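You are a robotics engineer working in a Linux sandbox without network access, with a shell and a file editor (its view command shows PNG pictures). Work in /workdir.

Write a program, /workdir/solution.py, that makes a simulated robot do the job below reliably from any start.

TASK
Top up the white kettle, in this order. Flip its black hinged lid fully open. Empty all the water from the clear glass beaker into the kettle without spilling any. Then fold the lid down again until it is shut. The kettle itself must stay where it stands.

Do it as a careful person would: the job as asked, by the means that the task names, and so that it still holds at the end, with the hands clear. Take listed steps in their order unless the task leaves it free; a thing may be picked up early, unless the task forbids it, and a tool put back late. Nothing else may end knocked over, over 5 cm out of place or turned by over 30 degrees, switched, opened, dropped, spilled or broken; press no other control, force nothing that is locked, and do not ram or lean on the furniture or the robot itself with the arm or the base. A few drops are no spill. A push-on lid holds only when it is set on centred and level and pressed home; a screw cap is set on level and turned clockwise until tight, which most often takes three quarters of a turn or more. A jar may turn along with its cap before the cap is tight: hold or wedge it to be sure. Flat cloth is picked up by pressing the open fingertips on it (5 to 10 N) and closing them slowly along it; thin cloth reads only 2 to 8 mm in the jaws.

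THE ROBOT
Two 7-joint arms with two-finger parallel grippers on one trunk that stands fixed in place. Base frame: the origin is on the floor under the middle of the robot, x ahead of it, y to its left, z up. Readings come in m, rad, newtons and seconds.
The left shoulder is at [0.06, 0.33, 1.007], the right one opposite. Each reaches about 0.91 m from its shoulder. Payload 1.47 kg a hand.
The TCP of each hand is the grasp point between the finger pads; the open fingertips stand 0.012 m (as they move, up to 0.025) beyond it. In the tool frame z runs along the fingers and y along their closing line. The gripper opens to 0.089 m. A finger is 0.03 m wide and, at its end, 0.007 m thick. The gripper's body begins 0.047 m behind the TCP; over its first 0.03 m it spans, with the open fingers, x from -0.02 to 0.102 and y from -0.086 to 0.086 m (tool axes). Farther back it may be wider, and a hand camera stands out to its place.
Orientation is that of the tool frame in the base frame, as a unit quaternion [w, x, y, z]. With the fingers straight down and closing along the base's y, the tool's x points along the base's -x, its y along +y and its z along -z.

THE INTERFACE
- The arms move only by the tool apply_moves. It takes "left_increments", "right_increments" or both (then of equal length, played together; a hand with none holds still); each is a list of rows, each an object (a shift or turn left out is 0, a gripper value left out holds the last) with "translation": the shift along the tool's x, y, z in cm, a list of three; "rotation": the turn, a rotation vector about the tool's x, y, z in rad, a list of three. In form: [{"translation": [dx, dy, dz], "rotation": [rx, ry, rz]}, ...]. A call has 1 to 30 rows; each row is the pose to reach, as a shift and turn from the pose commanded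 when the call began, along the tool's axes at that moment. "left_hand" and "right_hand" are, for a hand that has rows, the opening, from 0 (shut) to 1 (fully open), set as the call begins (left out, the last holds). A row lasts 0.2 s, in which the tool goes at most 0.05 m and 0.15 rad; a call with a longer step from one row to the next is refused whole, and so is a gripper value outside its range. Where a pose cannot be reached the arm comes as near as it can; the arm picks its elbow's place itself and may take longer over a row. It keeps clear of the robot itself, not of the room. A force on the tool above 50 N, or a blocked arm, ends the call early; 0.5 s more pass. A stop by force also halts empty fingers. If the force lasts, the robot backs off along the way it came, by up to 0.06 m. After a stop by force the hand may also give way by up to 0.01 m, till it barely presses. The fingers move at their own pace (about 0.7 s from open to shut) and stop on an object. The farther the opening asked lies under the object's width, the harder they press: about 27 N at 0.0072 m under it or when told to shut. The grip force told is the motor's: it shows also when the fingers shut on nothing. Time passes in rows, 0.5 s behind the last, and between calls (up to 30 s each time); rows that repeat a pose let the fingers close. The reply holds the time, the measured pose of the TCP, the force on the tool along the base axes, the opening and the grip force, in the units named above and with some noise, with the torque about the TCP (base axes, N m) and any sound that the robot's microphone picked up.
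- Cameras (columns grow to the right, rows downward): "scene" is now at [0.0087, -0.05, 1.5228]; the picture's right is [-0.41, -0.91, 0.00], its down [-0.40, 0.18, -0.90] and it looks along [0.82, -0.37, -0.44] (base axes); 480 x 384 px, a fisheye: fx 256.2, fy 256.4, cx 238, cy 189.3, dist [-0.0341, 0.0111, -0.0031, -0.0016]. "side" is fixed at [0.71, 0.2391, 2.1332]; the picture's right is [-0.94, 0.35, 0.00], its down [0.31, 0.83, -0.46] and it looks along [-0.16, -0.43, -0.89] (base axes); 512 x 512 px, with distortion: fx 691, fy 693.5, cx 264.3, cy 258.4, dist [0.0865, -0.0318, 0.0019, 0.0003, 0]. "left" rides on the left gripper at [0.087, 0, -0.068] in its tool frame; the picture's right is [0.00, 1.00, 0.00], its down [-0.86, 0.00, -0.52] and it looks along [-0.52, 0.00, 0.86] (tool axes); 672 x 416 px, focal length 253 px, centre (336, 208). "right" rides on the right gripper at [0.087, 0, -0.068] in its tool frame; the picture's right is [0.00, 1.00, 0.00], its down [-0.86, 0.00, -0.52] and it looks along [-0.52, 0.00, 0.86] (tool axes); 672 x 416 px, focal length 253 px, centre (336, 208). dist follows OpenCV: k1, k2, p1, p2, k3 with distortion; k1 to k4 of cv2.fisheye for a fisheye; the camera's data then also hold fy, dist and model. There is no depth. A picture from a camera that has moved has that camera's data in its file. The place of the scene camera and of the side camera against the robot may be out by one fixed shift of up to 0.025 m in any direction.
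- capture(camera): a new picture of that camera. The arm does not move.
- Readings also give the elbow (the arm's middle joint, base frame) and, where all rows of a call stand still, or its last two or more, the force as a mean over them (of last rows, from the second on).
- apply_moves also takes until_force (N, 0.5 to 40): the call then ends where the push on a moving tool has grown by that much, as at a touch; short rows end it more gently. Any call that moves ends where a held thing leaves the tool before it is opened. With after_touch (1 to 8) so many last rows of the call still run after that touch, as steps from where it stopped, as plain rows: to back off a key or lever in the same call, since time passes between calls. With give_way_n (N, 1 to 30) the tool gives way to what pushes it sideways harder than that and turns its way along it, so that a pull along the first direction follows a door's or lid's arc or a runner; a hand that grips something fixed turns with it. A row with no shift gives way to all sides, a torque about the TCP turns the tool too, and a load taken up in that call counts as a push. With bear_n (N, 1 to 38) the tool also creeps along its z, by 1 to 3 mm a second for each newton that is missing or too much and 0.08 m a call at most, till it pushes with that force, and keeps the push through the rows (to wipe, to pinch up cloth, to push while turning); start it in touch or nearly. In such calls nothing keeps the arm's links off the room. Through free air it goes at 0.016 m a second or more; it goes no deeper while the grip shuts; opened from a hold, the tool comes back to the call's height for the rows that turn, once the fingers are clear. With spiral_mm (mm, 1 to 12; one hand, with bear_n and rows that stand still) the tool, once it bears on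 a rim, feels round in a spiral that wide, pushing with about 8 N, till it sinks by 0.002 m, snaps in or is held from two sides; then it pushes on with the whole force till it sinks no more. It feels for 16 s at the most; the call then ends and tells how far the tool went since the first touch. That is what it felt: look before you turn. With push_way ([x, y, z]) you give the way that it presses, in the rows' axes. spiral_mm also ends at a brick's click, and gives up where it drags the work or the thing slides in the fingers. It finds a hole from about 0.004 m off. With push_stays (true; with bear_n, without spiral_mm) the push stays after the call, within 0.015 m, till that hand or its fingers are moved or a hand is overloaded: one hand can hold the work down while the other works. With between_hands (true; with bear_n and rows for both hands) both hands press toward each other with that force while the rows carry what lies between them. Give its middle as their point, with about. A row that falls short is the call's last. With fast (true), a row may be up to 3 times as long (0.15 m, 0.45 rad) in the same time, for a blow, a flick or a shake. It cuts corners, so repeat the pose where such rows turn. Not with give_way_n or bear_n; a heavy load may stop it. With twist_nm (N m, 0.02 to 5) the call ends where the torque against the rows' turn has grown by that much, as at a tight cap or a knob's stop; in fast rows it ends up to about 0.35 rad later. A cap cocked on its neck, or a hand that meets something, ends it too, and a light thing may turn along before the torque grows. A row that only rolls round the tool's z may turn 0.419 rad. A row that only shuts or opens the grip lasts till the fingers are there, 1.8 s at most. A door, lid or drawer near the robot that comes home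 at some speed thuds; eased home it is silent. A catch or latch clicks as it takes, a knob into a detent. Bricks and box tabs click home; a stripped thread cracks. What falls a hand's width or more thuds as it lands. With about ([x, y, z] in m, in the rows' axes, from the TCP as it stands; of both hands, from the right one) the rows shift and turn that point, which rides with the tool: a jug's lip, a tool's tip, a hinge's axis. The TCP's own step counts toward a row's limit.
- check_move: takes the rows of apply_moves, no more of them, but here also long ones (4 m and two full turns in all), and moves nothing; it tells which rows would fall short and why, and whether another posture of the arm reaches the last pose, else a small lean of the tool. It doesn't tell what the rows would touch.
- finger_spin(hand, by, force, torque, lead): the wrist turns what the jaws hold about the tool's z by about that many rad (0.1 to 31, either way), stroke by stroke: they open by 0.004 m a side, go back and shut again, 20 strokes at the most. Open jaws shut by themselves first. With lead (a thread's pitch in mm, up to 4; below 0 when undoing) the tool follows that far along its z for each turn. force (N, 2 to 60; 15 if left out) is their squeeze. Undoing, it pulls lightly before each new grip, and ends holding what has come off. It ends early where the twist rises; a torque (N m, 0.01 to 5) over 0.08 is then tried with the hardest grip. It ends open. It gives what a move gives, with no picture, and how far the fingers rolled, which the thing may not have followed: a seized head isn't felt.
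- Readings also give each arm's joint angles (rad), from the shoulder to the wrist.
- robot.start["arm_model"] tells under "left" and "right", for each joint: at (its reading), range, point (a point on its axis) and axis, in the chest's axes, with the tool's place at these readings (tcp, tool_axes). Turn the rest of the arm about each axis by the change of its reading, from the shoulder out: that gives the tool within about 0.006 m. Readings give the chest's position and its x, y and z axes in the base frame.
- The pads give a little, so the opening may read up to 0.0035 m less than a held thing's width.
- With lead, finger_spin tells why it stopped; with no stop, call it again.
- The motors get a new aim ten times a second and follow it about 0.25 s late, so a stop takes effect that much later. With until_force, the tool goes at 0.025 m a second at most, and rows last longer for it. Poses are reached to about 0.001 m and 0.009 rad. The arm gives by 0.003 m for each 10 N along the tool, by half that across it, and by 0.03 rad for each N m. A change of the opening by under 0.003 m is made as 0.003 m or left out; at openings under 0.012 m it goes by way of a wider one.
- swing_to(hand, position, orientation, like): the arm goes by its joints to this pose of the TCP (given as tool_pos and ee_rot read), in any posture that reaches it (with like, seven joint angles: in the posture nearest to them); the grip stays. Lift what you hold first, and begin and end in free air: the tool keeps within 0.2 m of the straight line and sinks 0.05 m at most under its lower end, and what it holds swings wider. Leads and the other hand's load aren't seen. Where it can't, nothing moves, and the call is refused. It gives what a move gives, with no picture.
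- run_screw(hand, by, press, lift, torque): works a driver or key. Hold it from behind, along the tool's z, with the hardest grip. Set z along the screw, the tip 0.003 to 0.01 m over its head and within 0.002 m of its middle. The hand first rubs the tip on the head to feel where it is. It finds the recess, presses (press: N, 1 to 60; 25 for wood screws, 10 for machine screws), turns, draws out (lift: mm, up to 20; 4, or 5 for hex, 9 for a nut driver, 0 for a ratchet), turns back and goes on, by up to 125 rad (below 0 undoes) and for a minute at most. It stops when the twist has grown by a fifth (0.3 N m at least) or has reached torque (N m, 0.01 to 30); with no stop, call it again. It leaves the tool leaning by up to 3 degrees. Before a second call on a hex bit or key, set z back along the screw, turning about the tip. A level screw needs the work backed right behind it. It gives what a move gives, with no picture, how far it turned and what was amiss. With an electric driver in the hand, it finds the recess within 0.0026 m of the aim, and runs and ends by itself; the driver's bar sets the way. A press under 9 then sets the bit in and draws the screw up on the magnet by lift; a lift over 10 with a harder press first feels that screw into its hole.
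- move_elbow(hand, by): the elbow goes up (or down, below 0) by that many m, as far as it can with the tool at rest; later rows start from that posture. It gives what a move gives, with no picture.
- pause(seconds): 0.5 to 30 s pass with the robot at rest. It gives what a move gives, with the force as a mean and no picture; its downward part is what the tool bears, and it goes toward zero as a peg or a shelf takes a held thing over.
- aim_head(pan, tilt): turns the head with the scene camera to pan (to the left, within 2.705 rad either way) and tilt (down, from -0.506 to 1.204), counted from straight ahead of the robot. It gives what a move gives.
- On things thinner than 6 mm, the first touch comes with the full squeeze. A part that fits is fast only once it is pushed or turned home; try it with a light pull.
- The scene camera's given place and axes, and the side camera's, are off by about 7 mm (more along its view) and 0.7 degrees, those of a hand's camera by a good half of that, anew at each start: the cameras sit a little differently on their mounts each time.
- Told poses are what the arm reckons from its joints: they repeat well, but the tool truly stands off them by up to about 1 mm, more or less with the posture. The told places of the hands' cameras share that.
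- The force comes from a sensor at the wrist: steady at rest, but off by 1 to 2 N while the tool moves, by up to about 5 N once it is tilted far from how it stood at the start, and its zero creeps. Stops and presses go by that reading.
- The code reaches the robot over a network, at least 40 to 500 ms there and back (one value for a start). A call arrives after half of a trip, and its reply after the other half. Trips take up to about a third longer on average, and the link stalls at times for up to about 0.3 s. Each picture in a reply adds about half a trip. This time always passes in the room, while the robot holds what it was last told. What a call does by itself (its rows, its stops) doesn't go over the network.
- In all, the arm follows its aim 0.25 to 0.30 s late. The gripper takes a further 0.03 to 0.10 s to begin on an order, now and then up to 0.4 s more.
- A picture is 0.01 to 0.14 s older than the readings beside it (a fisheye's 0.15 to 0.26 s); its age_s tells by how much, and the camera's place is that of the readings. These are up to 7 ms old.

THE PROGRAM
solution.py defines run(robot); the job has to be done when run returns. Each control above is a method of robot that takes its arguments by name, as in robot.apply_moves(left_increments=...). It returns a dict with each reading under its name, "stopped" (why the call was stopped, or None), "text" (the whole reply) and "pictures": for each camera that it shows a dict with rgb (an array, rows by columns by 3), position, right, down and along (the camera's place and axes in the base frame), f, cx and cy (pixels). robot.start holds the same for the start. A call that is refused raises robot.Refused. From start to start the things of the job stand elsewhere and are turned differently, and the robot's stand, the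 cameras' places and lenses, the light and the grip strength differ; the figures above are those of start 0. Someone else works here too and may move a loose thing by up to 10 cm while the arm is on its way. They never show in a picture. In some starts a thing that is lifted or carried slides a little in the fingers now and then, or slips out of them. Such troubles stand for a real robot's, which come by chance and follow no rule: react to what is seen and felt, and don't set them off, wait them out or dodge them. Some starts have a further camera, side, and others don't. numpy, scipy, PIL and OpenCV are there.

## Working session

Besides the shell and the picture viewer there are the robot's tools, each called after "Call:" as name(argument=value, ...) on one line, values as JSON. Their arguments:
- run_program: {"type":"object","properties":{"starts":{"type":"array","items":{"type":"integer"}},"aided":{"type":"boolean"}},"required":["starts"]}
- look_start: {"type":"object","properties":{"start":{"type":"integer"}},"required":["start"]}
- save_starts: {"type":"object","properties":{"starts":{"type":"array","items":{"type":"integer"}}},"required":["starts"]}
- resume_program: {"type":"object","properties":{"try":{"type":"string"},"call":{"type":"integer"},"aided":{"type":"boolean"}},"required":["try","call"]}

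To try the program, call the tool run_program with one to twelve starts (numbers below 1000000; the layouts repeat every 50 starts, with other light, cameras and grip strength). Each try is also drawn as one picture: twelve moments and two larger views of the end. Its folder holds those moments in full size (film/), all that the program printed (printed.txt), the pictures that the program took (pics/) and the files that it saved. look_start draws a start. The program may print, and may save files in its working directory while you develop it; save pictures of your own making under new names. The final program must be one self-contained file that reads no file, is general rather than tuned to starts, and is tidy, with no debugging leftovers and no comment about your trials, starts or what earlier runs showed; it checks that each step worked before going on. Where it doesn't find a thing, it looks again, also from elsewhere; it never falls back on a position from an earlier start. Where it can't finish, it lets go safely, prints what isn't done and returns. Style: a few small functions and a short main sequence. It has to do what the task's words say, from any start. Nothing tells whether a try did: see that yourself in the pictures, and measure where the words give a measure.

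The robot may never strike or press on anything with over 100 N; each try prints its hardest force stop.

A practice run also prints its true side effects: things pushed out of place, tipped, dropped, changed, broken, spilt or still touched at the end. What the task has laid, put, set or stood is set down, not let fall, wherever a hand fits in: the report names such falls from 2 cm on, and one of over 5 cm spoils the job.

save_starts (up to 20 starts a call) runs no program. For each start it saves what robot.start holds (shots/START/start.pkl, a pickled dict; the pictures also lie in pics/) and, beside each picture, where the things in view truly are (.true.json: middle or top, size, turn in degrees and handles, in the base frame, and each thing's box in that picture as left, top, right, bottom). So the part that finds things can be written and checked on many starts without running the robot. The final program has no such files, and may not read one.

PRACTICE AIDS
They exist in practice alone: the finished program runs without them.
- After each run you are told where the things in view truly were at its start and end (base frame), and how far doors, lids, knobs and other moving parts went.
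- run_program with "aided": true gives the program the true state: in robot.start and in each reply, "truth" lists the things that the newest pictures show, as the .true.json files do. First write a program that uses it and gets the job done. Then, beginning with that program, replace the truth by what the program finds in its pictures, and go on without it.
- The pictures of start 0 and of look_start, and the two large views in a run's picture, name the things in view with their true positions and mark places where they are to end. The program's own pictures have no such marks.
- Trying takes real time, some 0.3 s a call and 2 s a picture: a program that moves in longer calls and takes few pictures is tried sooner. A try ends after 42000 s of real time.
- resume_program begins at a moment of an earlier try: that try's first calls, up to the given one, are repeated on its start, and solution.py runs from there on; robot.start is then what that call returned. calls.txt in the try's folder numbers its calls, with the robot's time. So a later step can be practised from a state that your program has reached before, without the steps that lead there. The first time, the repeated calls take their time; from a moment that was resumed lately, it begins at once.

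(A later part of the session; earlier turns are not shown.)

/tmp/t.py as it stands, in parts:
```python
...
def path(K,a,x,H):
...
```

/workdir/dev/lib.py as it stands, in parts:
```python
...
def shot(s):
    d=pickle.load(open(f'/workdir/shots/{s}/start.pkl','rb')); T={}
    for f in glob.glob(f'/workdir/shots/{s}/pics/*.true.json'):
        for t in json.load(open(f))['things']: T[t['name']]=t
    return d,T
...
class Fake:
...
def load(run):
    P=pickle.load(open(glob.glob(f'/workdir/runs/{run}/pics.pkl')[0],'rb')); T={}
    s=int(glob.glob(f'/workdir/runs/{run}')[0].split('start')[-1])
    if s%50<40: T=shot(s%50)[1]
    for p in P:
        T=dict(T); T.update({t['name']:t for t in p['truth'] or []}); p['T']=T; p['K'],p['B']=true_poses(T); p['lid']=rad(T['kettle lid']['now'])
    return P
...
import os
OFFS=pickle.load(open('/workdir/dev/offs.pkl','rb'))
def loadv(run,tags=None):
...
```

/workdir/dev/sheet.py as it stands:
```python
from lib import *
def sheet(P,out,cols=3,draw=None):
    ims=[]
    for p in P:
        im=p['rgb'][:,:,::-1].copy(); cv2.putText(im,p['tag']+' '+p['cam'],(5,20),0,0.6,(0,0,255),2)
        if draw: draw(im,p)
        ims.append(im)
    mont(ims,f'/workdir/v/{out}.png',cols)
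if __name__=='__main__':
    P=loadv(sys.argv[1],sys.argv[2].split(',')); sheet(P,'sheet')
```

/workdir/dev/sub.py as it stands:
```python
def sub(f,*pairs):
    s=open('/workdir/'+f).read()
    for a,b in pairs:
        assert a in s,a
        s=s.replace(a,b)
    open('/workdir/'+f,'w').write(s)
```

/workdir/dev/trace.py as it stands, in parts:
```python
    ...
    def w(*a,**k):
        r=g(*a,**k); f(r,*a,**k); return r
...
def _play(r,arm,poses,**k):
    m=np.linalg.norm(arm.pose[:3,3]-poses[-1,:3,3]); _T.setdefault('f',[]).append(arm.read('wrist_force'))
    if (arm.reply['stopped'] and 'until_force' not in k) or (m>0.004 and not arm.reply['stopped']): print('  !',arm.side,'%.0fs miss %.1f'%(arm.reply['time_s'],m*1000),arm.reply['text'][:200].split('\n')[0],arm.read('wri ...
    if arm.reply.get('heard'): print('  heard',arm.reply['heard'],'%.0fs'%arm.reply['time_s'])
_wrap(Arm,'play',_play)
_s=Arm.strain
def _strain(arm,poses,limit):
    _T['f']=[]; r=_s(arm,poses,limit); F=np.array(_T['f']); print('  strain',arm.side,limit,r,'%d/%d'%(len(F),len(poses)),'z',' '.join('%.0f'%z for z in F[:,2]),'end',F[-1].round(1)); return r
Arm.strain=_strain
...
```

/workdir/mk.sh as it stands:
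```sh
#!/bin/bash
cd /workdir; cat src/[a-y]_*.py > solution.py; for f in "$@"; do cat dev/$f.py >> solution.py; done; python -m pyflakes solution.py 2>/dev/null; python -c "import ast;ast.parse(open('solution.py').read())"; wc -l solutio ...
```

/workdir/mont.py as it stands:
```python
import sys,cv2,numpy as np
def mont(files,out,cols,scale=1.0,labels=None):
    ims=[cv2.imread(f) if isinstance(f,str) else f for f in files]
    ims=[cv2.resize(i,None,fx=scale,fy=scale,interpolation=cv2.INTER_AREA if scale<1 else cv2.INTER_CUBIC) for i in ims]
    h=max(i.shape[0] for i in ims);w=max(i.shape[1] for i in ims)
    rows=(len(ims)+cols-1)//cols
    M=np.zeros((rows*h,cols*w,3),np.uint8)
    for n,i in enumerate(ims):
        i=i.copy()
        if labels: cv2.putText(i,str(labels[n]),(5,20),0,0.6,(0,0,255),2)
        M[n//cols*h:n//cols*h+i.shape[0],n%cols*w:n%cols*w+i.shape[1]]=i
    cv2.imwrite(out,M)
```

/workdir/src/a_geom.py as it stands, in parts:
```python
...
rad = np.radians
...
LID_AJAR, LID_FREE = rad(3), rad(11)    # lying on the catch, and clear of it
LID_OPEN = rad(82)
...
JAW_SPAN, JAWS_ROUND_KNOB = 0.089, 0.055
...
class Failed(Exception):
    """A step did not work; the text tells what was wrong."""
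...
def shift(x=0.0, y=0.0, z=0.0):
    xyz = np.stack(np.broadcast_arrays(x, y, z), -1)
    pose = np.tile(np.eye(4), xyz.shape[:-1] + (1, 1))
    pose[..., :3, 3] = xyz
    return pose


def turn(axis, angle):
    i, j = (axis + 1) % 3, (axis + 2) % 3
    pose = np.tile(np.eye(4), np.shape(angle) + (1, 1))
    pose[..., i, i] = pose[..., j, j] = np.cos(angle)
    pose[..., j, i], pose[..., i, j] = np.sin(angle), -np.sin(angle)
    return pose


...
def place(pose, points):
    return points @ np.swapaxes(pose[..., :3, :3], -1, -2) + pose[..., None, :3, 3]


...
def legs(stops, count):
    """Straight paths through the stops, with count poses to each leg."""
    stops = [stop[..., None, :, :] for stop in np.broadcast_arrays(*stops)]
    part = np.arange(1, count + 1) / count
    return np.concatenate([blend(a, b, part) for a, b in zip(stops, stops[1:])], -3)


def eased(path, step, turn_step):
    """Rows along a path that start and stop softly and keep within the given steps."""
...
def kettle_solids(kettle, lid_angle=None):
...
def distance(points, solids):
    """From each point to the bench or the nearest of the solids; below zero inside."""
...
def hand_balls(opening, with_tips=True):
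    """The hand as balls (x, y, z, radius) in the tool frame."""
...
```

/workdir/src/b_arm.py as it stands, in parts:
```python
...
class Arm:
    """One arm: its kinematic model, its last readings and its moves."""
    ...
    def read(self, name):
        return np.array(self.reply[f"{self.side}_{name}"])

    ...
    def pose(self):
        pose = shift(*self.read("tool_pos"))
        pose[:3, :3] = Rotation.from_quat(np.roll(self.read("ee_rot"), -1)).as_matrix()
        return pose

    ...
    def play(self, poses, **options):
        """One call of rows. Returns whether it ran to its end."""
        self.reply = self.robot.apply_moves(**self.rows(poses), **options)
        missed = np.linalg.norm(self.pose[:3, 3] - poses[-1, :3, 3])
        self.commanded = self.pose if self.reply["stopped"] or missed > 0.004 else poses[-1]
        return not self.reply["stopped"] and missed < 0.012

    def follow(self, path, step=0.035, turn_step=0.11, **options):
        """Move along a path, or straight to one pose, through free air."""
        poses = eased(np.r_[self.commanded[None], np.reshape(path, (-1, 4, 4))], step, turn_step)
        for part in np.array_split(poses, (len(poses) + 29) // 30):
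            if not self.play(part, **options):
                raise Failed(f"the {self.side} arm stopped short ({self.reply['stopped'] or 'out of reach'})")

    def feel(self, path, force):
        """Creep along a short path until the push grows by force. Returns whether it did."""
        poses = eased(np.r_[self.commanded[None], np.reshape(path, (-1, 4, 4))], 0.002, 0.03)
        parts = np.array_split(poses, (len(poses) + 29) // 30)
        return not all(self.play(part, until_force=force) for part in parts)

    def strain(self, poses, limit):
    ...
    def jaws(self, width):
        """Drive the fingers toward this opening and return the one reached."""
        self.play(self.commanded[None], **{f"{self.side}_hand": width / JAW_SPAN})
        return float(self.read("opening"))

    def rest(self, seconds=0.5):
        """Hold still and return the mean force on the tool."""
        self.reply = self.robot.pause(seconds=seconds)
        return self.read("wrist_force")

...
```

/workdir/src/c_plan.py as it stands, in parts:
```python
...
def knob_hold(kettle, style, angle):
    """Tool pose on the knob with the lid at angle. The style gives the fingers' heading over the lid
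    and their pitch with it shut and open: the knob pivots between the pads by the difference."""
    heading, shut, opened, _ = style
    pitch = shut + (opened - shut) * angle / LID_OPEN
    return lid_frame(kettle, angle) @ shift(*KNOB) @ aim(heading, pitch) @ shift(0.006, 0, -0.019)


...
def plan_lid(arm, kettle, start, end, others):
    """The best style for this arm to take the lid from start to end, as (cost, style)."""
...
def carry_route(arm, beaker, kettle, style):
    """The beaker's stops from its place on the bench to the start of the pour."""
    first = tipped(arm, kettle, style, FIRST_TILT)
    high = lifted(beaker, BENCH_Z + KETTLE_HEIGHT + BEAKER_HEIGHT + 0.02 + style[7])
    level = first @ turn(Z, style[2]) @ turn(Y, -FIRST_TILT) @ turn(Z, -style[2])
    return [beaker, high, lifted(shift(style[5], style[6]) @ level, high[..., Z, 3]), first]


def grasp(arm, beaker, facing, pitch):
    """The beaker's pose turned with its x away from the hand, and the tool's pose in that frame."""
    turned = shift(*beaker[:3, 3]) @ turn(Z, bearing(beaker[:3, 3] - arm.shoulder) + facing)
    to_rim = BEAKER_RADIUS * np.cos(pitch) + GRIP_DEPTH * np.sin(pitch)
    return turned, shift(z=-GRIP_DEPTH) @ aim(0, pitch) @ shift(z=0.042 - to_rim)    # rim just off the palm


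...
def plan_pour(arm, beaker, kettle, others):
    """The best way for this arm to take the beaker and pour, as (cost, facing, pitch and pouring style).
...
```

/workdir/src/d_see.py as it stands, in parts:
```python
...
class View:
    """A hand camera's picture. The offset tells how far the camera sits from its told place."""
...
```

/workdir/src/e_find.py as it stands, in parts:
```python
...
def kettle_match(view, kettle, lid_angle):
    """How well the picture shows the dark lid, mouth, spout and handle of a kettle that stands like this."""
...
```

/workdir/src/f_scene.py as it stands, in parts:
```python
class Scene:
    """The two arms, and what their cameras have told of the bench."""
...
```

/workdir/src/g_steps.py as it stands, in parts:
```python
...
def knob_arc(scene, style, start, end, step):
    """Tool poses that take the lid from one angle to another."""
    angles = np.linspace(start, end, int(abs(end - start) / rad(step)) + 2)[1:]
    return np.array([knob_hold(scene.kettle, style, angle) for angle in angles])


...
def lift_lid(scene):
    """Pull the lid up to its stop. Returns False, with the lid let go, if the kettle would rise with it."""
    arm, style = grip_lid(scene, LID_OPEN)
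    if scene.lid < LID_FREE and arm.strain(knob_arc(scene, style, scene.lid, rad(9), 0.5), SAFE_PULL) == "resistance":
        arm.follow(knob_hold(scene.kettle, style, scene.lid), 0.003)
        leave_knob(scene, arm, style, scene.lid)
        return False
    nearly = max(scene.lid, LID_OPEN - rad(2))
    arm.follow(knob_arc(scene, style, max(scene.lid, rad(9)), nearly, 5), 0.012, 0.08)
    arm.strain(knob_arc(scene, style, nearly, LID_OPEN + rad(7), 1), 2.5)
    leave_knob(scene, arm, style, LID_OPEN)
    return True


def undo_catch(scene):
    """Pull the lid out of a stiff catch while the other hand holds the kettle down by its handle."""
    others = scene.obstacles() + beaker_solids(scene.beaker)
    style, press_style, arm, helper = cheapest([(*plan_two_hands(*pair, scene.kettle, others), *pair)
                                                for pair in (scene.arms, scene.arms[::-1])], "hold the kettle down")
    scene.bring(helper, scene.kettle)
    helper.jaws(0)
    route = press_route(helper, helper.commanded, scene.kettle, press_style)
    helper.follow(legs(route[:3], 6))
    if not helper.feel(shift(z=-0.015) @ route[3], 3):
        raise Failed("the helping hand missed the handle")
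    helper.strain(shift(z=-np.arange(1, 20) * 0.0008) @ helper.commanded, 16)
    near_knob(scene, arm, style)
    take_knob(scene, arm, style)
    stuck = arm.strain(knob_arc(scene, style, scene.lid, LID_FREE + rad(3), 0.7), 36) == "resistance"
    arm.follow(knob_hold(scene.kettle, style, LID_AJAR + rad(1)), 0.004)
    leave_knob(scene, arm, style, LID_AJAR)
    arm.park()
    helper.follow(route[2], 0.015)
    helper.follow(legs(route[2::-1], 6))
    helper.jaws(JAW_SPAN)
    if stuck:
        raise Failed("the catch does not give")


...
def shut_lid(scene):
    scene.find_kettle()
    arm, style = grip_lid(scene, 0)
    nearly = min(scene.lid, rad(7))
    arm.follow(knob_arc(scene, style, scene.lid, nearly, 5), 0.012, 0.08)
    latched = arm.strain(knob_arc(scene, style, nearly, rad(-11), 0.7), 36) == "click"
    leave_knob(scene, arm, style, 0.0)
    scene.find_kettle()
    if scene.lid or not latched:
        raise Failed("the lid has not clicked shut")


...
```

```bash
cd /workdir && cat > dev/xcmd.py <<'E'

def run(robot):
    np.set_printoptions(precision=2,suppress=True,linewidth=200)
    scene=Scene(robot); arm=scene.arms[0]
    scene.kettle=shift(0.676,0.202,0.9)@turn(Z,rad(-108.4)); style=np.array([1.09,0.69,0.69,0.11])
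    def truth():
        T={t['name']:t for t in robot.capture(camera='left')['truth']}
        return T['kettle lid']['now'],T.get('kettle',{}).get('centre'),T.get('kettle',{}).get('yaw')
    arm.commanded=knob_hold(scene.kettle,style,rad(80.9))
    for a in (75,68):
        arm.play(knob_arc(scene,style,rad(80.9),rad(a),3)); print('held',a,truth(),arm.rest())
        arm.jaws(JAWS_ROUND_KNOB); print('free',truth(),arm.rest(1),truth())
        now=truth()[0]
        if now<60: break
        arm.play(knob_hold(scene.kettle,style,rad(now))[None]); arm.jaws(0.013)
    if now>60:
        arm.play(knob_hold(scene.kettle,style,rad(72))[None])
        for a in range(74,94,2):
            arm.play(knob_hold(scene.kettle,style,rad(a))[None]); print(a,truth(),arm.read('wrist_force')@scene.kettle[:3,:3],(arm.pose-arm.commanded)[:3,3]@scene.kettle[:3,:3]*1000)
E
python - <<'E'
import sys; sys.path.insert(0,'/workdir/dev')
from sub import sub
sub('src/b_arm.py',('''        missed = np.linalg.norm(self.pose[:3, 3] - poses[-1, :3, 3])
        self.commanded = self.pose if self.reply["stopped"] or missed > 0.004 else poses[-1]
        return not self.reply["stopped"] and missed < 0.012

    def follow(self, path, step=0.035, turn_step=0.11, **options):
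        """Move along a path, or straight to one pose, through free air."""
        poses = eased(np.r_[self.commanded[None], np.reshape(path, (-1, 4, 4))], step, turn_step)
        for part in np.array_split(poses, (len(poses) + 29) // 30):
            if not self.play(part, **options):
                raise Failed(f"the {self.side} arm stopped short ({self.reply['stopped'] or 'out of reach'})")

    def feel(self, path, force):
        """Creep along a short path until the push grows by force. Returns whether it did."""
        poses = eased(np.r_[self.commanded[None], np.reshape(path, (-1, 4, 4))], 0.002, 0.03)
        parts = np.array_split(poses, (len(poses) + 29) // 30)
        return not all(self.play(part, until_force=force) for part in parts)
''','''        broke_off = self.reply["stopped"] or "out of reach" in self.reply["text"]
        self.commanded = self.pose if broke_off else poses[-1]
        return not broke_off

    def calls(self, path, step, turn_step):
        """The rows from here along a path, or straight to one pose, split into calls."""
        poses = eased(np.r_[self.commanded[None], np.reshape(path, (-1, 4, 4))], step, turn_step)
        return np.array_split(poses, (len(poses) + 29) // 30)

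    def steer(self, path, step=0.012, turn_step=0.08):
        """Move along a path, also under a load that makes the arm give."""
        if not all(self.play(poses) for poses in self.calls(path, step, turn_step)):
            raise Failed(f"the {self.side} arm stopped short ({self.reply['stopped'] or 'out of reach'})")

    def follow(self, path, step=0.035, turn_step=0.11):
        """Move through free air, where the measured pose is the best base for the next move."""
        self.steer(path, step, turn_step)
        self.commanded = self.pose

    def feel(self, path, force):
        """Creep along a short path until the push grows by force. Returns whether it did."""
        return not all(self.play(poses, until_force=force) for poses in self.calls(path, 0.002, 0.03))
'''))
E
./mk.sh xcmd
```

```text
1047 solution.py
00:46:46
```

Call:
resume_program(try="018_start10", call=208, aided=true)

```text
start 10: the program ran to its end; ended at 374 s after 18 calls; force stops 0; side effects: none; picture: runs/021_start10/film.png
truly, at the start (base frame, m): kettle lid middle [0.667, 0.202, 1.099], turned to -0.0 degrees (shut 0.0, open 82.0); glass beaker middle [0.64, -0.218, 0.946], turned 94.0 degrees; kettle middle [0.66, 0.175, 0.998], turned -102.0 degrees
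truly, at the end (base frame, m): kettle lid middle [0.675, 0.198, 1.102], turned to 2.9 degrees (shut 0.0, open 82.0); glass beaker middle [0.642, -0.218, 0.946], turned 95.0 degrees; kettle middle [0.666, 0.171, 0.998], turned -106.0 degrees; kettle switch middle [0.567, 0.175, 0.922], turned to 0.0 degrees (shut 0.0, open 14.0); ointment spatula middle [0.87, -0.02, 0.908], turned 95.0 degrees; test weight middle [0.93, 0.329, 0.932], turned 90.0 degrees
truly, parts that move: kettle lid turns from 0 (shut) to 82 (open) degrees: -0 at the start, -0 to 81.2 on the way, 2.9 at the end; kettle switch turns from 0 (shut) to 14 (open) degrees: 0 at the start, 0 to 0 on the way, 0 at the end
held 75 (75.4, [0.665, 0.172, 0.998], -107.0) [-1.  -1.2 -8.6]
free (74.7, [0.665, 0.172, 0.998], -107.0) [0.3 0.2 0.3] (74.7, [0.665, 0.172, 0.998], -107.0)
held 68 (67.2, [0.666, 0.171, 0.998], -106.0) [ 0.4 -1.6 -3.1]
free (2.9, [0.666, 0.171, 0.998], -106.0) [0.5 0.2 0.5] (2.9, [0.666, 0.171, 0.998], -106.0)
```

```bash
cd /workdir && python - <<'E'
import sys; sys.path.insert(0,'/workdir/dev')
from sub import sub
sub('src/g_steps.py',
('''        arm.follow(knob_hold(scene.kettle, style, scene.lid), 0.003)
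''','''        arm.steer(knob_hold(scene.kettle, style, scene.lid), 0.003)
'''),
('''    nearly = max(scene.lid, LID_OPEN - rad(2))
    arm.follow(knob_arc(scene, style, max(scene.lid, rad(9)), nearly, 5), 0.012, 0.08)
''','''    nearly = max(scene.lid, LID_OPEN - rad(6))
    arm.steer(knob_arc(scene, style, max(scene.lid, rad(9)), nearly, 5))
'''),
('''    arm.follow(knob_hold(scene.kettle, style, LID_AJAR + rad(1)), 0.004)
''','''    arm.steer(knob_hold(scene.kettle, style, LID_AJAR + rad(1)), 0.004)
'''),
('''    arm.follow(knob_arc(scene, style, scene.lid, nearly, 5), 0.012, 0.08)
    latched''','''    arm.steer(knob_arc(scene, style, scene.lid, nearly, 5))
    latched'''))
sub('dev/trace.py',
('''    if (arm.reply['stopped'] and 'until_force' not in k) or (m>0.004 and not arm.reply['stopped']): print('  !',arm.side,'%.0fs miss %.1f'%(arm.reply['time_s'],m*1000),arm.reply['text'][:200].split('\\n')[0],arm.read('wrist_force'))''',
'''    if (not r and not ('until_force' in k and arm.reply['stopped'])) or (m>0.009 and r): print('  !',arm.side,'%.0fs miss %.1f'%(arm.reply['time_s'],m*1000),arm.reply['stopped'],[arm.reply[x] for x in arm.reply if 'reach' in x],arm.read('wrist_force'))
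    if _T.get('watch') and 'truth' in arm.reply:
        T={t['name']:t for t in arm.robot.capture(camera='scene')['truth']}; _T['w'].append((T.get('kettle lid',{}).get('now'),T.get('kettle',{}).get('centre'),T.get('kettle',{}).get('yaw')))'''),
('''    _T['f']=[]; r=_s(arm,poses,limit); F=np.array(_T['f']); print('  strain',arm.side,limit,r,'%d/%d'%(len(F),len(poses)),'z',' '.join('%.0f'%z for z in F[:,2]),'end',F[-1].round(1)); return r''',
'''    _T['f']=[]; _T['w']=[]; _T['watch']=limit<5; r=_s(arm,poses,limit); _T['watch']=False; F=np.array(_T['f']); way=(poses[-1]-poses[0])[:3,3]; way/=np.linalg.norm(way)+1e-9
    print('  strain',arm.side,limit,r,'%d/%d'%(len(F),len(poses)),' '.join('%.1f'%z if limit<5 else '%.0f'%z for z in -F@way),'end',F[-1].round(1))
    if _T['w']: print('   true',[w[0] for w in _T['w']],_T['w'][0][1:],_T['w'][-1][1:])
    return r'''))
E
cat dev/ttwo.py; ./mk.sh trace
```

```text
exec(open('/workdir/dev/lib.py').read())
for s in range(int(sys.argv[1]),40,2):
    d,T=shot(s); K,B=true_poses(T); out=f'{s:2d} yaw {T["kettle"]["yaw"]:4.0f} y {K[1,3]:.2f} '
    t=time.time(); arms=[Arm(Fake(d),x) for x in('left','right')]
    for p,q in(arms,arms[::-1]):
        c,a,b=plan_two_hands(p,q,K,beaker_solids(B)); out+=f'| pull {p.side[0]} {c:5.1f} {np.degrees(a[:3]).round()} {np.degrees(b[:2]).round()}'
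    print(out,f'{time.time()-t:.0f}',flush=True)
1063 solution.py
00:54:57
```

Call:
run_program(starts=[10,3,5,9], aided=true)

```text
start 10: the program ran to its end; ended at 396 s after 247 calls; force stops 0; side effects: none; picture: runs/022_start10/film.png
truly, at the start (base frame, m): kettle lid middle [0.667, 0.202, 1.099], turned to -0.0 degrees (shut 0.0, open 82.0); glass beaker middle [0.64, -0.218, 0.946], turned 94.0 degrees; kettle middle [0.66, 0.175, 0.998], turned -102.0 degrees
truly, at the end (base frame, m): kettle lid middle [0.671, 0.197, 1.099], turned to -0.0 degrees (shut 0.0, open 82.0); glass beaker middle [0.643, -0.218, 0.946], turned 95.0 degrees; kettle middle [0.664, 0.17, 0.998], turned -104.0 degrees
truly, parts that move: kettle lid turns from 0 (shut) to 82 (open) degrees: -0 at the start, -0 to 82 on the way, -0 at the end; kettle switch turns from 0 (shut) to 14 (open) degrees: -0 at the start, -0 to -0 on the way, 0 at the end; compounding scale tare key slides from 0 (shut) to 2 (open) mm: -0 at the start, -0 to -0 on the way, -0 at the end; capsule press lever turns from -50 (shut) to 0 (open) degrees: -50 at the start, -50 to -50 on the way, -50 at the end
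  K2 0.35 (0.669 0.205 -102.9) lid 2.1
  B2 0.51 [ 0.639 -0.218]
survey True 55s
  plan turn the lid [0.  0.5] [[1.21, 0.88, 0.88, 0.59], 'l']
  K1 0.44 (0.669 0.205 -102.9) lid 0.5
  K3 0.38 (0.669 0.205 -102.9) lid 0.8
  strain left 10 resistance 12/19 0 0 2 3 5 7 8 8 9 9 9 10 end [  0.5   0.7 -11.7]
  plan hold the kettle down [  0.  107.4] [[0.76, 0.47, 0.47, 0.05], [0.0, 0.72, 0.15], 'l', 'r']
  ! right 128s miss 9.4 None [] [0.7 0.3 8.9]
  ! right 129s miss 10.1 None [] [0.7 0.4 9.6]
  ! right 130s miss 10.9 None [] [ 0.7  0.2 10.4]
  ! right 131s miss 11.7 None [] [ 0.6  0.2 11.2]
  ! right 132s miss 12.5 None [] [ 0.4  0.1 11. ]
  ! right 133s miss 13.3 None [] [ 0.5  0.  11.8]
  ! right 133s miss 14.1 None [] [ 0.2 -0.1 12.5]
  ! right 134s miss 14.9 None [] [ 0.2 -0.1 13.2]
  strain right 16 None 19/19 2 3 3 4 5 5 5 6 7 8 8 9 10 10 11 11 12 12 13 end [ 0.2 -0.1 13.2]
  strain left 36 None 21/21 -0 1 5 8 9 10 14 14 -1 -2 -2 -1 1 1 1 1 1 1 1 1 0 end [ 1.3 -1.2 -1.1]
  plan turn the lid [0.  0.5] [[1.13, 0.54, 0.54, 0.07], 'l']
  K1 0.34 (0.671 0.204 -103.5) lid 4.8
  K3 0.30 (0.670 0.205 -103.2) lid 1.4
  strain left 10 None 16/16 1 2 2 2 2 1 1 2 2 1 1 1 1 1 1 1 end [ 0.3 -0.1 -1. ]
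  strain left 2.5 resistance 9/13 -0.1 -0.1 -0.3 -0.2 0.8 1.8 1.7 2.3 2.8 end [ 1.1  3.3 -1.6]
   true [79.2, 80.3, 81.4, 82.0, 82.0, 82.0, 82.0, 82.0, 82.0] ([0.662, 0.175, 0.998], -103.0) ([0.661, 0.17, 0.998], -105.0)
  K2 0.28 (0.671 0.200 -105.7) lid 81.0
open_lid True 246s
  B2 0.51 [ 0.64  -0.218]
  plan pour [5.3 8. ] [[0.18, 0.35, -0.93, -0.22, -1.37, 0.11, -0.01, 0.06, -0.07, 0.1], 'l']
  B1 0.50 [ 0.642 -0.219]
  slid [-2. -0. -0.]
  slid [ 2. -3. -5.]
  slid [-2.  3.  4.]
  slid [-1. -0.  1.]
empty_beaker True 328s
  K2 0.31 (0.672 0.200 -105.7) lid 81.3
  plan turn the lid [0.  1.4] [[1.03, 0.72, 0.72, 0.31], 'l']
  K1 0.40 (0.671 0.197 -105.7) lid 80.4
  K3 0.31 (0.672 0.199 -105.5) lid 80.7
  ! left 374s miss 9.5 None [] [-1.1 -0.2 12.6]
  ! left 375s miss 10.1 None [] [-0.8 -0.7 13.7]
  ! left 376s miss 11.1 None [] [-0.8 -1.  14. ]
  ! left 377s miss 10.2 None [] [-1.8 -0.5 14.1]
  ! left 377s miss 10.3 None [] [-1.8 -0.1 14.3]
  heard click 377s
  strain left 36 click 22/26 2 1 1 1 1 1 2 3 4 5 5 6 7 9 9 10 11 12 13 13 13 13 end [-1.8 -0.1 14.3]
  ! left 380s miss 9.5 None [] [0.7 0.1 0.5]
  K2 0.35 (0.673 0.200 -104.7) lid 1.9
shut_lid True 393s
clear_hands True 396s
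The kettle is topped up and shut.

start 3: the program ran to its end; ended at 432 s after 236 calls; force stops 0; side effects: none; picture: runs/022_start3/film.png
truly, at the start (base frame, m): kettle lid middle [0.579, -0.066, 1.099], turned to -0.0 degrees (shut 0.0, open 82.0); glass beaker middle [0.584, -0.381, 0.946], turned 47.0 degrees; kettle middle [0.579, -0.038, 0.998], turned 92.0 degrees
truly, at the end (base frame, m): kettle lid middle [0.574, -0.066, 1.099], turned to -0.0 degrees (shut 0.0, open 82.0); glass beaker middle [0.583, -0.381, 0.946], turned 47.0 degrees; kettle middle [0.574, -0.038, 0.998], turned 90.0 degrees
truly, parts that move: kettle lid turns from 0 (shut) to 82 (open) degrees: -0 at the start, -0 to 82 on the way, -0 at the end; kettle switch turns from 0 (shut) to 14 (open) degrees: -0 at the start, -0 to -0 on the way, 0 at the end; compounding scale tare key slides from 0 (shut) to 2 (open) mm: -0 at the start, -0 to -0 on the way, -0 at the end
 0.13], 'r']
  K1 0.34 (0.579 -0.070 92.4) lid 0.3
  K3 0.37 (0.578 -0.070 92.4) lid 0.6
  strain right 10 resistance 10/19 -0 1 2 5 6 8 8 9 9 10 end [  0.6  -0.3 -10.9]
  plan hold the kettle down [28.4  0. ] [[-0.56, 0.53, 0.53, 0.13], [0.02, 0.71, 0.12], 'r', 'l']
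  ! left 134s miss 9.5 None [] [-2.5 -0.9  9.8]
  ! left 135s miss 10.3 None [] [-2.7 -0.8 10.7]
  ! left 136s miss 11.1 None [] [-2.9 -0.4 11.5]
  ! left 138s miss 11.9 None [] [-3.3 -0.6 12.4]
  ! left 139s miss 12.7 None [] [-3.2 -0.5 12.6]
  ! left 140s miss 13.4 None [] [-3.5 -0.5 13.3]
  ! left 141s miss 14.2 None [] [-3.6 -0.3 14.3]
  ! left 142s miss 15.0 None [] [-3.8 -0.1 15.2]
  strain left 16 None 19/19 1 2 4 4 5 6 6 7 8 9 10 10 11 11 12 13 13 14 15 end [-3.8 -0.1 15.2]
  ! right 170s miss 9.1 None [] [  0.8  -2.9 -11.5]
  ! right 171s miss 10.0 None [] [  0.4  -3.  -11.7]
  ! right 172s miss 10.9 None [] [  1.1  -2.7 -12.8]
  ! right 173s miss 11.1 None [] [  0.7  -3.3 -12.5]
  ! right 174s miss 12.0 None [] [  0.8  -3.2 -13.5]
  strain right 36 None 21/21 1 3 4 4 5 6 6 8 8 8 9 11 10 11 12 12 12 13 0 1 -0 end [-2.5 -2.1  1.3]
  plan turn the lid [0. 0.] [[-2.75, 1.04, 1.04, 0.37], 'l']
  K1 0.41 (0.580 -0.072 91.6) lid 3.4
  K3 0.29 (0.579 -0.070 92.2) lid 0.4
  strain left 10 None 18/18 0 1 1 1 0 0 1 1 1 2 1 1 0 1 1 1 0 1 end [ 1.3  0.7 -1.2]
  strain left 2.5 resistance 6/13 -0.5 -0.5 0.1 2.1 2.0 4.1 end [-3.2 -5.  -0.9]
   true [79.8, 81.0, 81.7, 82.0, 82.0, 82.0] ([0.576, -0.039, 0.998], 91.0) ([0.575, -0.037, 0.998], 90.0)
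  K2 0.36 (0.573 -0.069 90.0) lid 80.7
open_lid True 272s
  B2 0.50 [ 0.582 -0.38 ]
  plan pour [11.4  2.1] [[0.61, 0.48, 1.56, 0.44, 0.72, 0.02, -0.01, -0.0, -0.01, 0.03], 'r']
  B1 0.50 [ 0.583 -0.38 ]
  slid [ 0. -0. -1.]
  slid [-0. -0. -0.]
  slid [-0. -0. -0.]
  slid [0. 0. 1.]
empty_beaker True 353s
  K2 0.36 (0.573 -0.069 89.9) lid 80.7
  plan turn the lid [0. 0.] [[-1.05, 0.51, 0.51, 0.31], 'r']
  K1 0.35 (0.574 -0.066 90.5) lid 80.5
  K3 0.32 (0.574 -0.069 90.0) lid 82.5
  ! right 408s miss 9.4 None [] [-1.   5.2 12.5]
  ! right 409s miss 10.2 None [] [-1.6  5.4 12.8]
  ! right 410s miss 10.1 None [] [-0.1  4.8 12.7]
  ! right 411s miss 9.7 None [] [-0.5  5.  12.8]
  heard click 411s
  strain right 36 click 23/26 -0 1 0 0 1 1 2 3 3 5 6 7 7 8 9 10 10 11 13 14 14 14 14 end [-0.5  5.  12.8]
  ! right 413s miss 9.7 None [] [-0.4  0.3  0.3]
  K2 0.39 (0.572 -0.069 90.4) lid 0.4
shut_lid True 428s
clear_hands True 432s
The kettle is topped up and shut.

start 5: the program ran to its end; ended at 464 s after 302 calls; force stops 0; side effects: none; picture: runs/022_start5/film.png
truly, at the start (base frame, m): kettle lid middle [0.65, 0.19, 1.099], turned to -0.0 degrees (shut 0.0, open 82.0); glass beaker middle [0.702, -0.213, 0.946], turned 84.0 degrees; kettle middle [0.653, 0.162, 0.998], turned -82.0 degrees
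truly, at the end (base frame, m): kettle lid middle [0.65, 0.193, 1.099], turned to -0.0 degrees (shut 0.0, open 82.0); glass beaker middle [0.704, -0.212, 0.946], turned 84.0 degrees; kettle middle [0.653, 0.165, 0.998], turned -83.0 degrees
truly, parts that move: kettle lid turns from 0 (shut) to 82 (open) degrees: -0 at the start, -0 to 82 on the way, -0 at the end; kettle switch turns from 0 (shut) to 14 (open) degrees: -0 at the start, -0 to -0 on the way, 0 at the end; compounding scale tare key slides from 0 (shut) to 2 (open) mm: -0 at the start, -0 to -0 on the way, -0 at the end; capsule press lever turns from -50 (shut) to 0 (open) degrees: -50 at the start, -50 to -50 on the way, -50 at the end; capsule press plate slides from -100 (shut) to 2 (open) mm: -96 at the start, -96 to -96 on the way, -96 at the end; capsule caps slides from 0 (shut) to 6 (open) mm: 0 at the start, 0 to 0 on the way, 0 at the end; tube crimper front jaw slides from -40 (shut) to 1 (open) mm: -33.2 at the start, -33.2 to -33.2 on the way, -33.2 at the end
8]
  ! right 131s miss 13.3 None [] [-0.2  0.  11.7]
  ! right 132s miss 14.1 None [] [-0.3  0.  12.4]
  ! right 133s miss 14.9 None [] [-0.4 -0.2 13. ]
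  strain right 16 None 19/19 1 3 3 4 4 5 5 6 7 8 9 9 9 10 11 11 12 12 13 end [-0.4 -0.2 13. ]
  strain left 36 None 21/21 4 5 6 10 12 12 1 1 2 2 3 2 2 2 3 2 2 2 3 3 2 end [ 0.9  1.9 -1. ]
  plan turn the lid [0.  0.5] [[1.21, 0.56, 0.56, 0.21], 'l']
  K1 0.37 (0.651 0.194 -82.8) lid 3.8
  K3 0.34 (0.650 0.194 -82.6) lid 0.7
  strain left 10 None 17/17 1 1 1 1 1 1 1 1 1 1 1 2 2 2 2 2 2 end [ 0.6 -1.4 -3.3]
  strain left 2.5 resistance 8/13 1.0 -0.4 0.7 -0.7 1.4 2.0 2.3 2.8 end [-1.4  3.6 -2.2]
   true [78.9, 79.6, 80.8, 81.5, 82.0, 82.0, 82.0, 82.0] ([0.653, 0.165, 0.998], -82.0) ([0.655, 0.161, 0.998], -83.0)
  K2 0.31 (0.652 0.193 -82.6) lid 80.7
open_lid True 240s
  B2 0.48 [ 0.702 -0.21 ]
  plan pour [5.9 6.1] [[0.05, 0.35, -0.28, -0.19, -1.75, 0.11, -0.01, 0.13, 0.11, 0.05], 'l']
  B1 0.50 [ 0.704 -0.213]
  slid [-1. -0. -1.]
  slid [-1.  0. -1.]
  slid [ 1. -0.  1.]
  slid [ 0. -0.  0.]
empty_beaker True 326s
  K2 0.34 (0.652 0.194 -83.1) lid 75.3
  plan turn the lid [0.  0.3] [[1.44, 0.62, 0.62, 0.5], 'l']
  K1 0.28 (0.652 0.191 -82.6) lid 75.9
  K3 0.29 (0.652 0.193 -82.7) lid 75.0
  ! left 370s miss 9.3 None [] [-0.1  0.5  6.3]
  ! left 371s miss 10.2 None [] [ 0.4 -0.9  6.4]
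  ! left 372s miss 10.9 None [] [ 0.  -0.3  7.9]
  ! left 373s miss 11.8 None [] [ 0.2 -0.7  7.9]
  ! left 374s miss 12.6 None [] [-0.9 -0.1  9. ]
  ! left 374s miss 13.2 None [] [-0.4 -0.2  9.6]
  ! left 375s miss 13.9 None [] [-1.1  0.2 10.1]
  strain left 36 None 26/26 1 1 1 1 1 0 0 0 0 0 1 1 1 1 2 3 3 4 5 6 6 7 7 8 9 9 end [-1.1  0.2 10.1]
  ! left 377s miss 14.9 None [] [ 0.8  0.  -2. ]
  K2 0.38 (0.650 0.196 -82.6) lid 3.6
shut_lid: the lid has not clicked shut
  K2 0.38 (0.650 0.196 -82.7) lid 3.7
  K2 0.38 (0.650 0.196 -82.7) lid 4.1
  plan turn the lid [0. 0.] [[1.92, 0.57, 0.57, 0.59], 'r']
  K1 0.21 (0.648 0.195 -84.0) lid 4.5
  K3 0.29 (0.649 0.196 -82.3) lid 3.9
  ! right 440s miss 9.3 None [] [ 0.2 -3.8  8.7]
  ! right 441s miss 9.4 None [] [-0.1 -3.3  8.5]
  ! right 441s miss 9.8 None [] [ 0.5 -3.9  8.8]
  ! right 442s miss 9.9 None [] [ 0.  -4.2  8.9]
  heard click 442s
  strain right 36 click 15/16 3 3 4 4 5 6 7 7 8 9 9 9 9 10 10 end [ 0.  -4.2  8.9]
  ! right 444s miss 9.6 None [] [-0.6 -0.2 -0.2]
  K2 0.38 (0.650 0.197 -82.8) lid 1.0
shut_lid True 461s
clear_hands True 464s
The kettle is topped up and shut.

start 9: the program ran to its end; ended at 372 s after 222 calls; force stops 0; side effects: none; picture: runs/022_start9/film.png
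truly, at the start (base frame, m): kettle lid middle [0.605, -0.085, 1.099], turned to -0.0 degrees (shut 0.0, open 82.0); glass beaker middle [0.728, -0.264, 0.946], turned -156.0 degrees; kettle middle [0.629, -0.071, 0.998], turned 29.0 degrees
truly, at the end (base frame, m): kettle lid middle [0.612, -0.085, 1.099], turned to -0.0 degrees (shut 0.0, open 82.0); glass beaker middle [0.728, -0.266, 0.946], turned -163.0 degrees; kettle middle [0.636, -0.07, 0.998], turned 34.0 degrees
truly, parts that move: kettle lid turns from 0 (shut) to 82 (open) degrees: -0 at the start, -0 to 82 on the way, -0 at the end; kettle switch turns from 0 (shut) to 14 (open) degrees: -0 at the start, -0 to -0 on the way, 0 at the end; compounding scale tare key slides from 0 (shut) to 2 (open) mm: -0 at the start, -0 to -0 on the way, -0 at the end; tube crimper front jaw slides from -40 (shut) to 1 (open) mm: -33.2 at the start, -33.2 to -33.2 on the way, -33.2 at the end; tube crimper lever turns from -50 (shut) to 0 (open) degrees: -50 at the start, -50 to -50 on the way, -50 at the end
  K2 0.38 (0.601 -0.087 29.5) lid 0.4
  B2 0.50 [ 0.727 -0.264]
survey True 52s
  plan turn the lid [ 0.  18.3] [[-1.41, 0.5, 0.5, 0.19], 'l']
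  K1 0.28 (0.603 -0.088 28.7) lid 1.8
  K3 0.26 (0.601 -0.087 29.6) lid 2.0
  strain left 10 None 19/19 -1 2 5 7 0 -3 -2 -2 -2 -3 -2 -2 -2 -2 -1 -1 -0 -0 -1 end [ 1.6  0.3 -0.1]
  strain left 2.5 None 13/13 1.3 1.0 0.5 0.5 0.4 1.5 2.9 3.2 3.4 3.3 4.0 3.5 3.3 end [-2.4 -1.9  1.5]
   true [77.4, 78.3, 79.3, 80.5, 81.3, 82.0, 82.0, 82.0, 82.0, 82.0, 82.0, 82.0, 82.0] ([0.628, -0.072, 0.998], 30.0) ([0.631, -0.071, 0.999], 30.0)
  K2 0.30 (0.601 -0.087 31.5) lid 76.3
open_lid: the lid stands at only 76 degrees
  K2 0.31 (0.601 -0.088 31.3) lid 76.2
  plan turn the lid [ 0.  19.4] [[-1.23, 0.44, 0.44, 0.48], 'l']
  K1 0.32 (0.606 -0.088 30.6) lid 74.0
  K3 0.24 (0.602 -0.088 29.1) lid 76.2
  strain left 2.5 None 13/13 2.7 1.6 1.3 1.4 1.7 1.1 2.2 3.0 3.4 3.4 2.9 3.5 3.1 end [-2.5 -1.9  0.4]
   true [76.9, 77.8, 78.8, 79.8, 80.9, 81.7, 82.0, 82.0, 82.0, 82.0, 82.0, 82.0, 82.0] ([0.63, -0.072, 0.998], 30.0) ([0.636, -0.071, 0.998], 34.0)
  K2 0.35 (0.608 -0.088 34.7) lid 81.1
open_lid True 217s
  B2 0.50 [ 0.728 -0.264]
  plan pour [45.5  2.1] [[0.61, 0.38, 0.6, 0.37, 0.7, 0.02, -0.01, 0.03, -0.02, 0.0], 'r']
  B1 0.47 [ 0.728 -0.263]
  slid [2. 0. 0.]
  slid [-0.  0. -1.]
  slid [-0. -0.  0.]
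  slid [-0.  0.  0.]
empty_beaker True 293s
  K2 0.32 (0.608 -0.089 34.8) lid 81.0
  plan turn the lid [ 0. 14.] [[-1.06, 0.53, 0.44, 0.41], 'l']
  K1 0.32 (0.615 -0.088 34.9) lid 78.3
  K3 0.22 (0.609 -0.088 32.8) lid 82.5
  heard click 347s
  strain left 36 click 18/26 2 2 1 1 1 2 2 2 3 4 5 6 7 6 8 8 8 8 end [1.7 0.5 7.8]
  K2 0.38 (0.609 -0.087 33.8) lid 0.0
shut_lid True 368s
clear_hands True 372s
The kettle is topped up and shut.
```

```bash
cd /workdir && ls runs/022_start5/pics | tr '\n' ' '; export OMP_NUM_THREADS=1; cat > dev/pv.py <<'E'
from lib import *
from sheet import sheet
def pics(run):
    P=pickle.load(open(f'/workdir/runs/{run}/pics.pkl','rb'))
    for p in P:
        p['tag']='%s %.0fs'%(p['tag'],p['time'])
        if p['offset'] is not None: p['view']=View(p,p['offset'],p['opening'])
    return P
if __name__=='__main__':
    P=pics(sys.argv[1]); print([(p['tag'],p['cam'][0]) for p in P])
    if len(sys.argv)>2: sheet([P[int(i)] for i in sys.argv[2].split(',')],'sheet',int(sys.argv[3]) if len(sys.argv)>3 else 3)
E
cd dev && python pv.py 022_start5
```

```text
000_left.json 000_left.png 000_right.json 000_right.png 000_scene.json 000_scene.png 000_side.json 000_side.png 011_left.json 011_left.png 013_left.json 013_left.png 015_left.json 015_left.png 019_right.json 019_right.png 021_right.json 021_right.png 023_right.json 023_right.png 028_left.json 028_left.png 031_left.json 031_left.png 036_right.json 036_right.png 039_right.json 039_right.png 044_left.json 044_left.png 146_left.json 146_left.png 173_scene.json 173_scene.png 175_scene.json 175_scene.png 177_scene.json 177_scene.png 179_scene.json 179_scene.png 181_scene.json 181_scene.png 183_scene.json 183_scene.png 185_scene.json 185_scene.png 187_scene.json 187_scene.png 194_left.json 194_left.png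 197_left.json 197_left.png 201_right.json 201_right.png 203_right.json 203_right.png 208_left.json 208_left.png 213_left.json 213_left.png 216_left.json 216_left.png 218_left.json 218_left.png 230_left.json 230_left.png 239_left.json 239_left.png 241_left.json 241_left.png 244_left.json 244_left.png 285_left.json 285_left.png 287_left.json 287_left.png 296_left.json 296_left.png 298_left.json 298_left.png 302_left.json 302_left.png 304_left.json 304_left.png 308_right.json 308_right.png 338_left.json 338_left.png 340_left.json 340_left.png [('0 17s', 'l'), ('1 19s', 'l'), ('2 20s', 'l'), ('3 25s', 'r'), ('4 26s', 'r'), ('5 28s', 'r'), ('6 37s', 'l'), ('7 40s', 'l'), ('8 51s', 'r'), ('9 54s', 'r'), ('10 68s', 'l'), ('11 194s', 'l'), ('12 237s', 'l'), ('13 240s', 'l'), ('14 247s', 'r'), ('15 250s', 'r'), ('16 269s', 'l'), ('17 277s', 'l'), ('18 285s', 'l'), ('19 288s', 'l'), ('20 312s', 'l'), ('21 329s', 'l'), ('22 333s', 'l'), ('23 344s', 'l'), ('24 387s', 'l'), ('25 390s', 'l'), ('26 400s', 'l'), ('27 403s', 'l'), ('28 407s', 'l'), ('29 411s', 'l'), ('30 423s', 'r'), ('31 458s', 'l'), ('32 461s', 'l')]
```

```bash
cd /workdir/dev && export OMP_NUM_THREADS=1; python pv.py 022_start5 13,17,18,19,20,21 >/dev/null; awk '$2>245 && $2<335' ../runs/022_start5/calls.txt | tr '\n' ';'; ls ../runs/022_start5/film
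```

```text
172 247.1 s apply_moves;173 247.2 s capture;174 250.2 s apply_moves;175 250.3 s capture;176 262.0 s swing_to;177 264.7 s swing_to;178 269.3 s apply_moves;179 269.3 s capture;180 272.0 s apply_moves;181 273.1 s apply_moves;182 276.9 s apply_moves;183 277.0 s capture;184 281.2 s apply_moves;185 285.1 s apply_moves;186 285.1 s capture;187 288.0 s apply_moves;188 288.1 s capture;189 289.6 s apply_moves;190 291.1 s pause;191 294.7 s apply_moves;192 297.8 s pause;193 301.6 s apply_moves;194 303.1 s pause;195 304.2 s pause;196 308.5 s apply_moves;197 312.3 s apply_moves;198 312.4 s capture;199 314.4 s apply_moves;200 317.9 s apply_moves;201 318.9 s apply_moves;202 321.3 s apply_moves;203 326.0 s apply_moves;204 327.2 s swing_to;205 329.4 s apply_moves;206 329.4 s capture;207 332.6 s apply_moves;208 332.6 s capture;00_0s.png
01_23s.png
02_54s.png
03_92s.png
04_123s.png
05_155s.png
06_198s.png
07_221s.png
08_225s.png
09_312s.png
10_387s.png
11_464s.png
```

View /workdir/v/sheet.png

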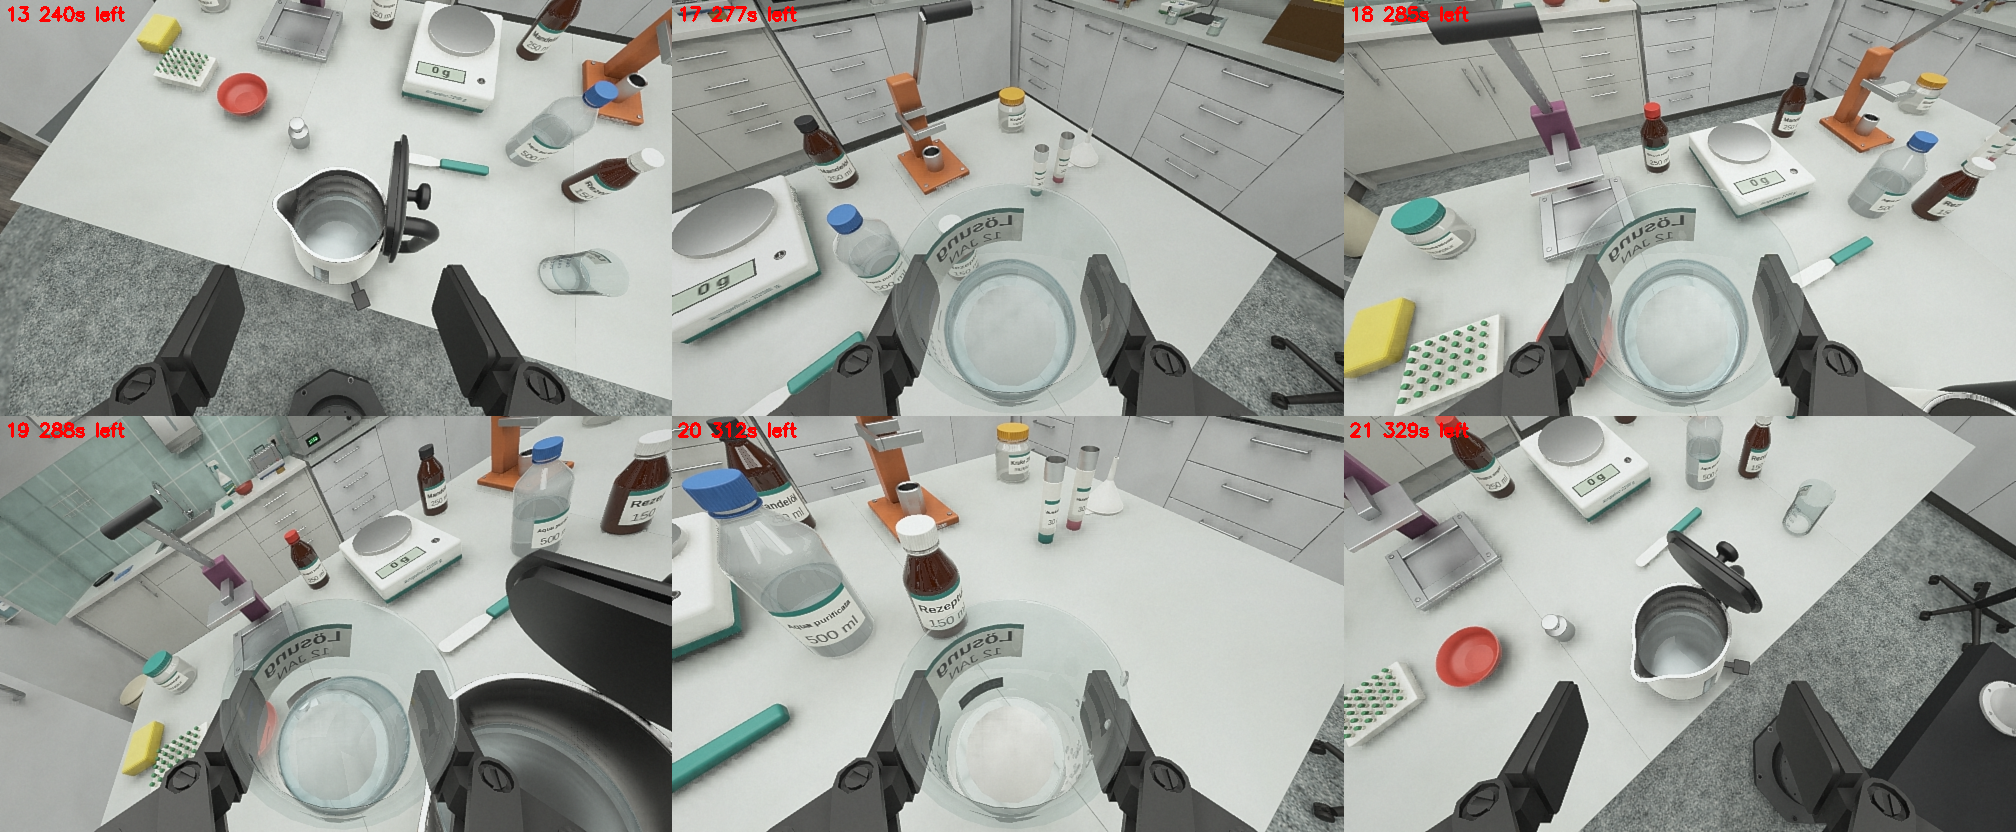

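```bash
cd /workdir/dev && export OMP_NUM_THREADS=1; cat > t5.py <<'E'
from pv import *
P=pics('022_start5'); K=shift(0.652,0.193,0.9)@turn(Z,rad(-82.6)); B=shift(0.704,-0.213,0.992)
for i in (12,13,14,15,16,19,21,22):
    a=rad(np.arange(60,90,0.5)); m=kettle_match(P[i]['view'],K,a); print(i,np.degrees(a[m.argmax()]),m.max().round(2),np.ptp(m).round(2))
arm=Arm(Fake(shot(5)[0]),'left'); s=np.array([0.05, 0.35, -0.28, -0.19, -1.75, 0.11, -0.01, 0.13, 0.11, 0.05])
turned,grip=grasp(arm,B,*s[:2]); stops=carry_route(arm,turned,K,s[2:]); solids=kettle_solids(K,LID_OPEN)
g=legs(stops[1:3],36); hb=hand_balls(0.07)
d=distance(place(g@grip,hb[:,:3]),solids)-hb[:,3]; print((d.min(1)*1000).round(),d.argmin(1))
t=time.time(); plan_pour(arm,B,K,[]); print(time.time()-t); t=time.time(); plan_lid(arm,K,0,LID_OPEN,[]); print(time.time()-t)
E
python t5.py
```

```text
12 80.5 0.31 0.26
13 80.0 0.31 0.13
14 75.0 0.23 0.04
15 72.5 0.26 0.06
16 59.99999999999999 0.0 0.0
19 71.0 0.01 0.05
21 75.0 0.31 0.22
22 73.0 0.35 0.26
[190. 178. 166. 155. 144. 134. 120. 107.  93.  81.  69.  58.  48.  41.  35.  30.  25.  22.  22.  22.  23.  22.  25.  23.  22.  26.  33.  44.  56.  69.  83.  97. 112. 127. 142.
 150.] [20 20 20 20 20 11 11 11 11 11 11 11 11 11 11 11 11 11 11  3  3  2  2  0  0  0  0  0  0  0  0  0  0  0  0  0]
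2.8634650707244873
2.0824248790740967
```

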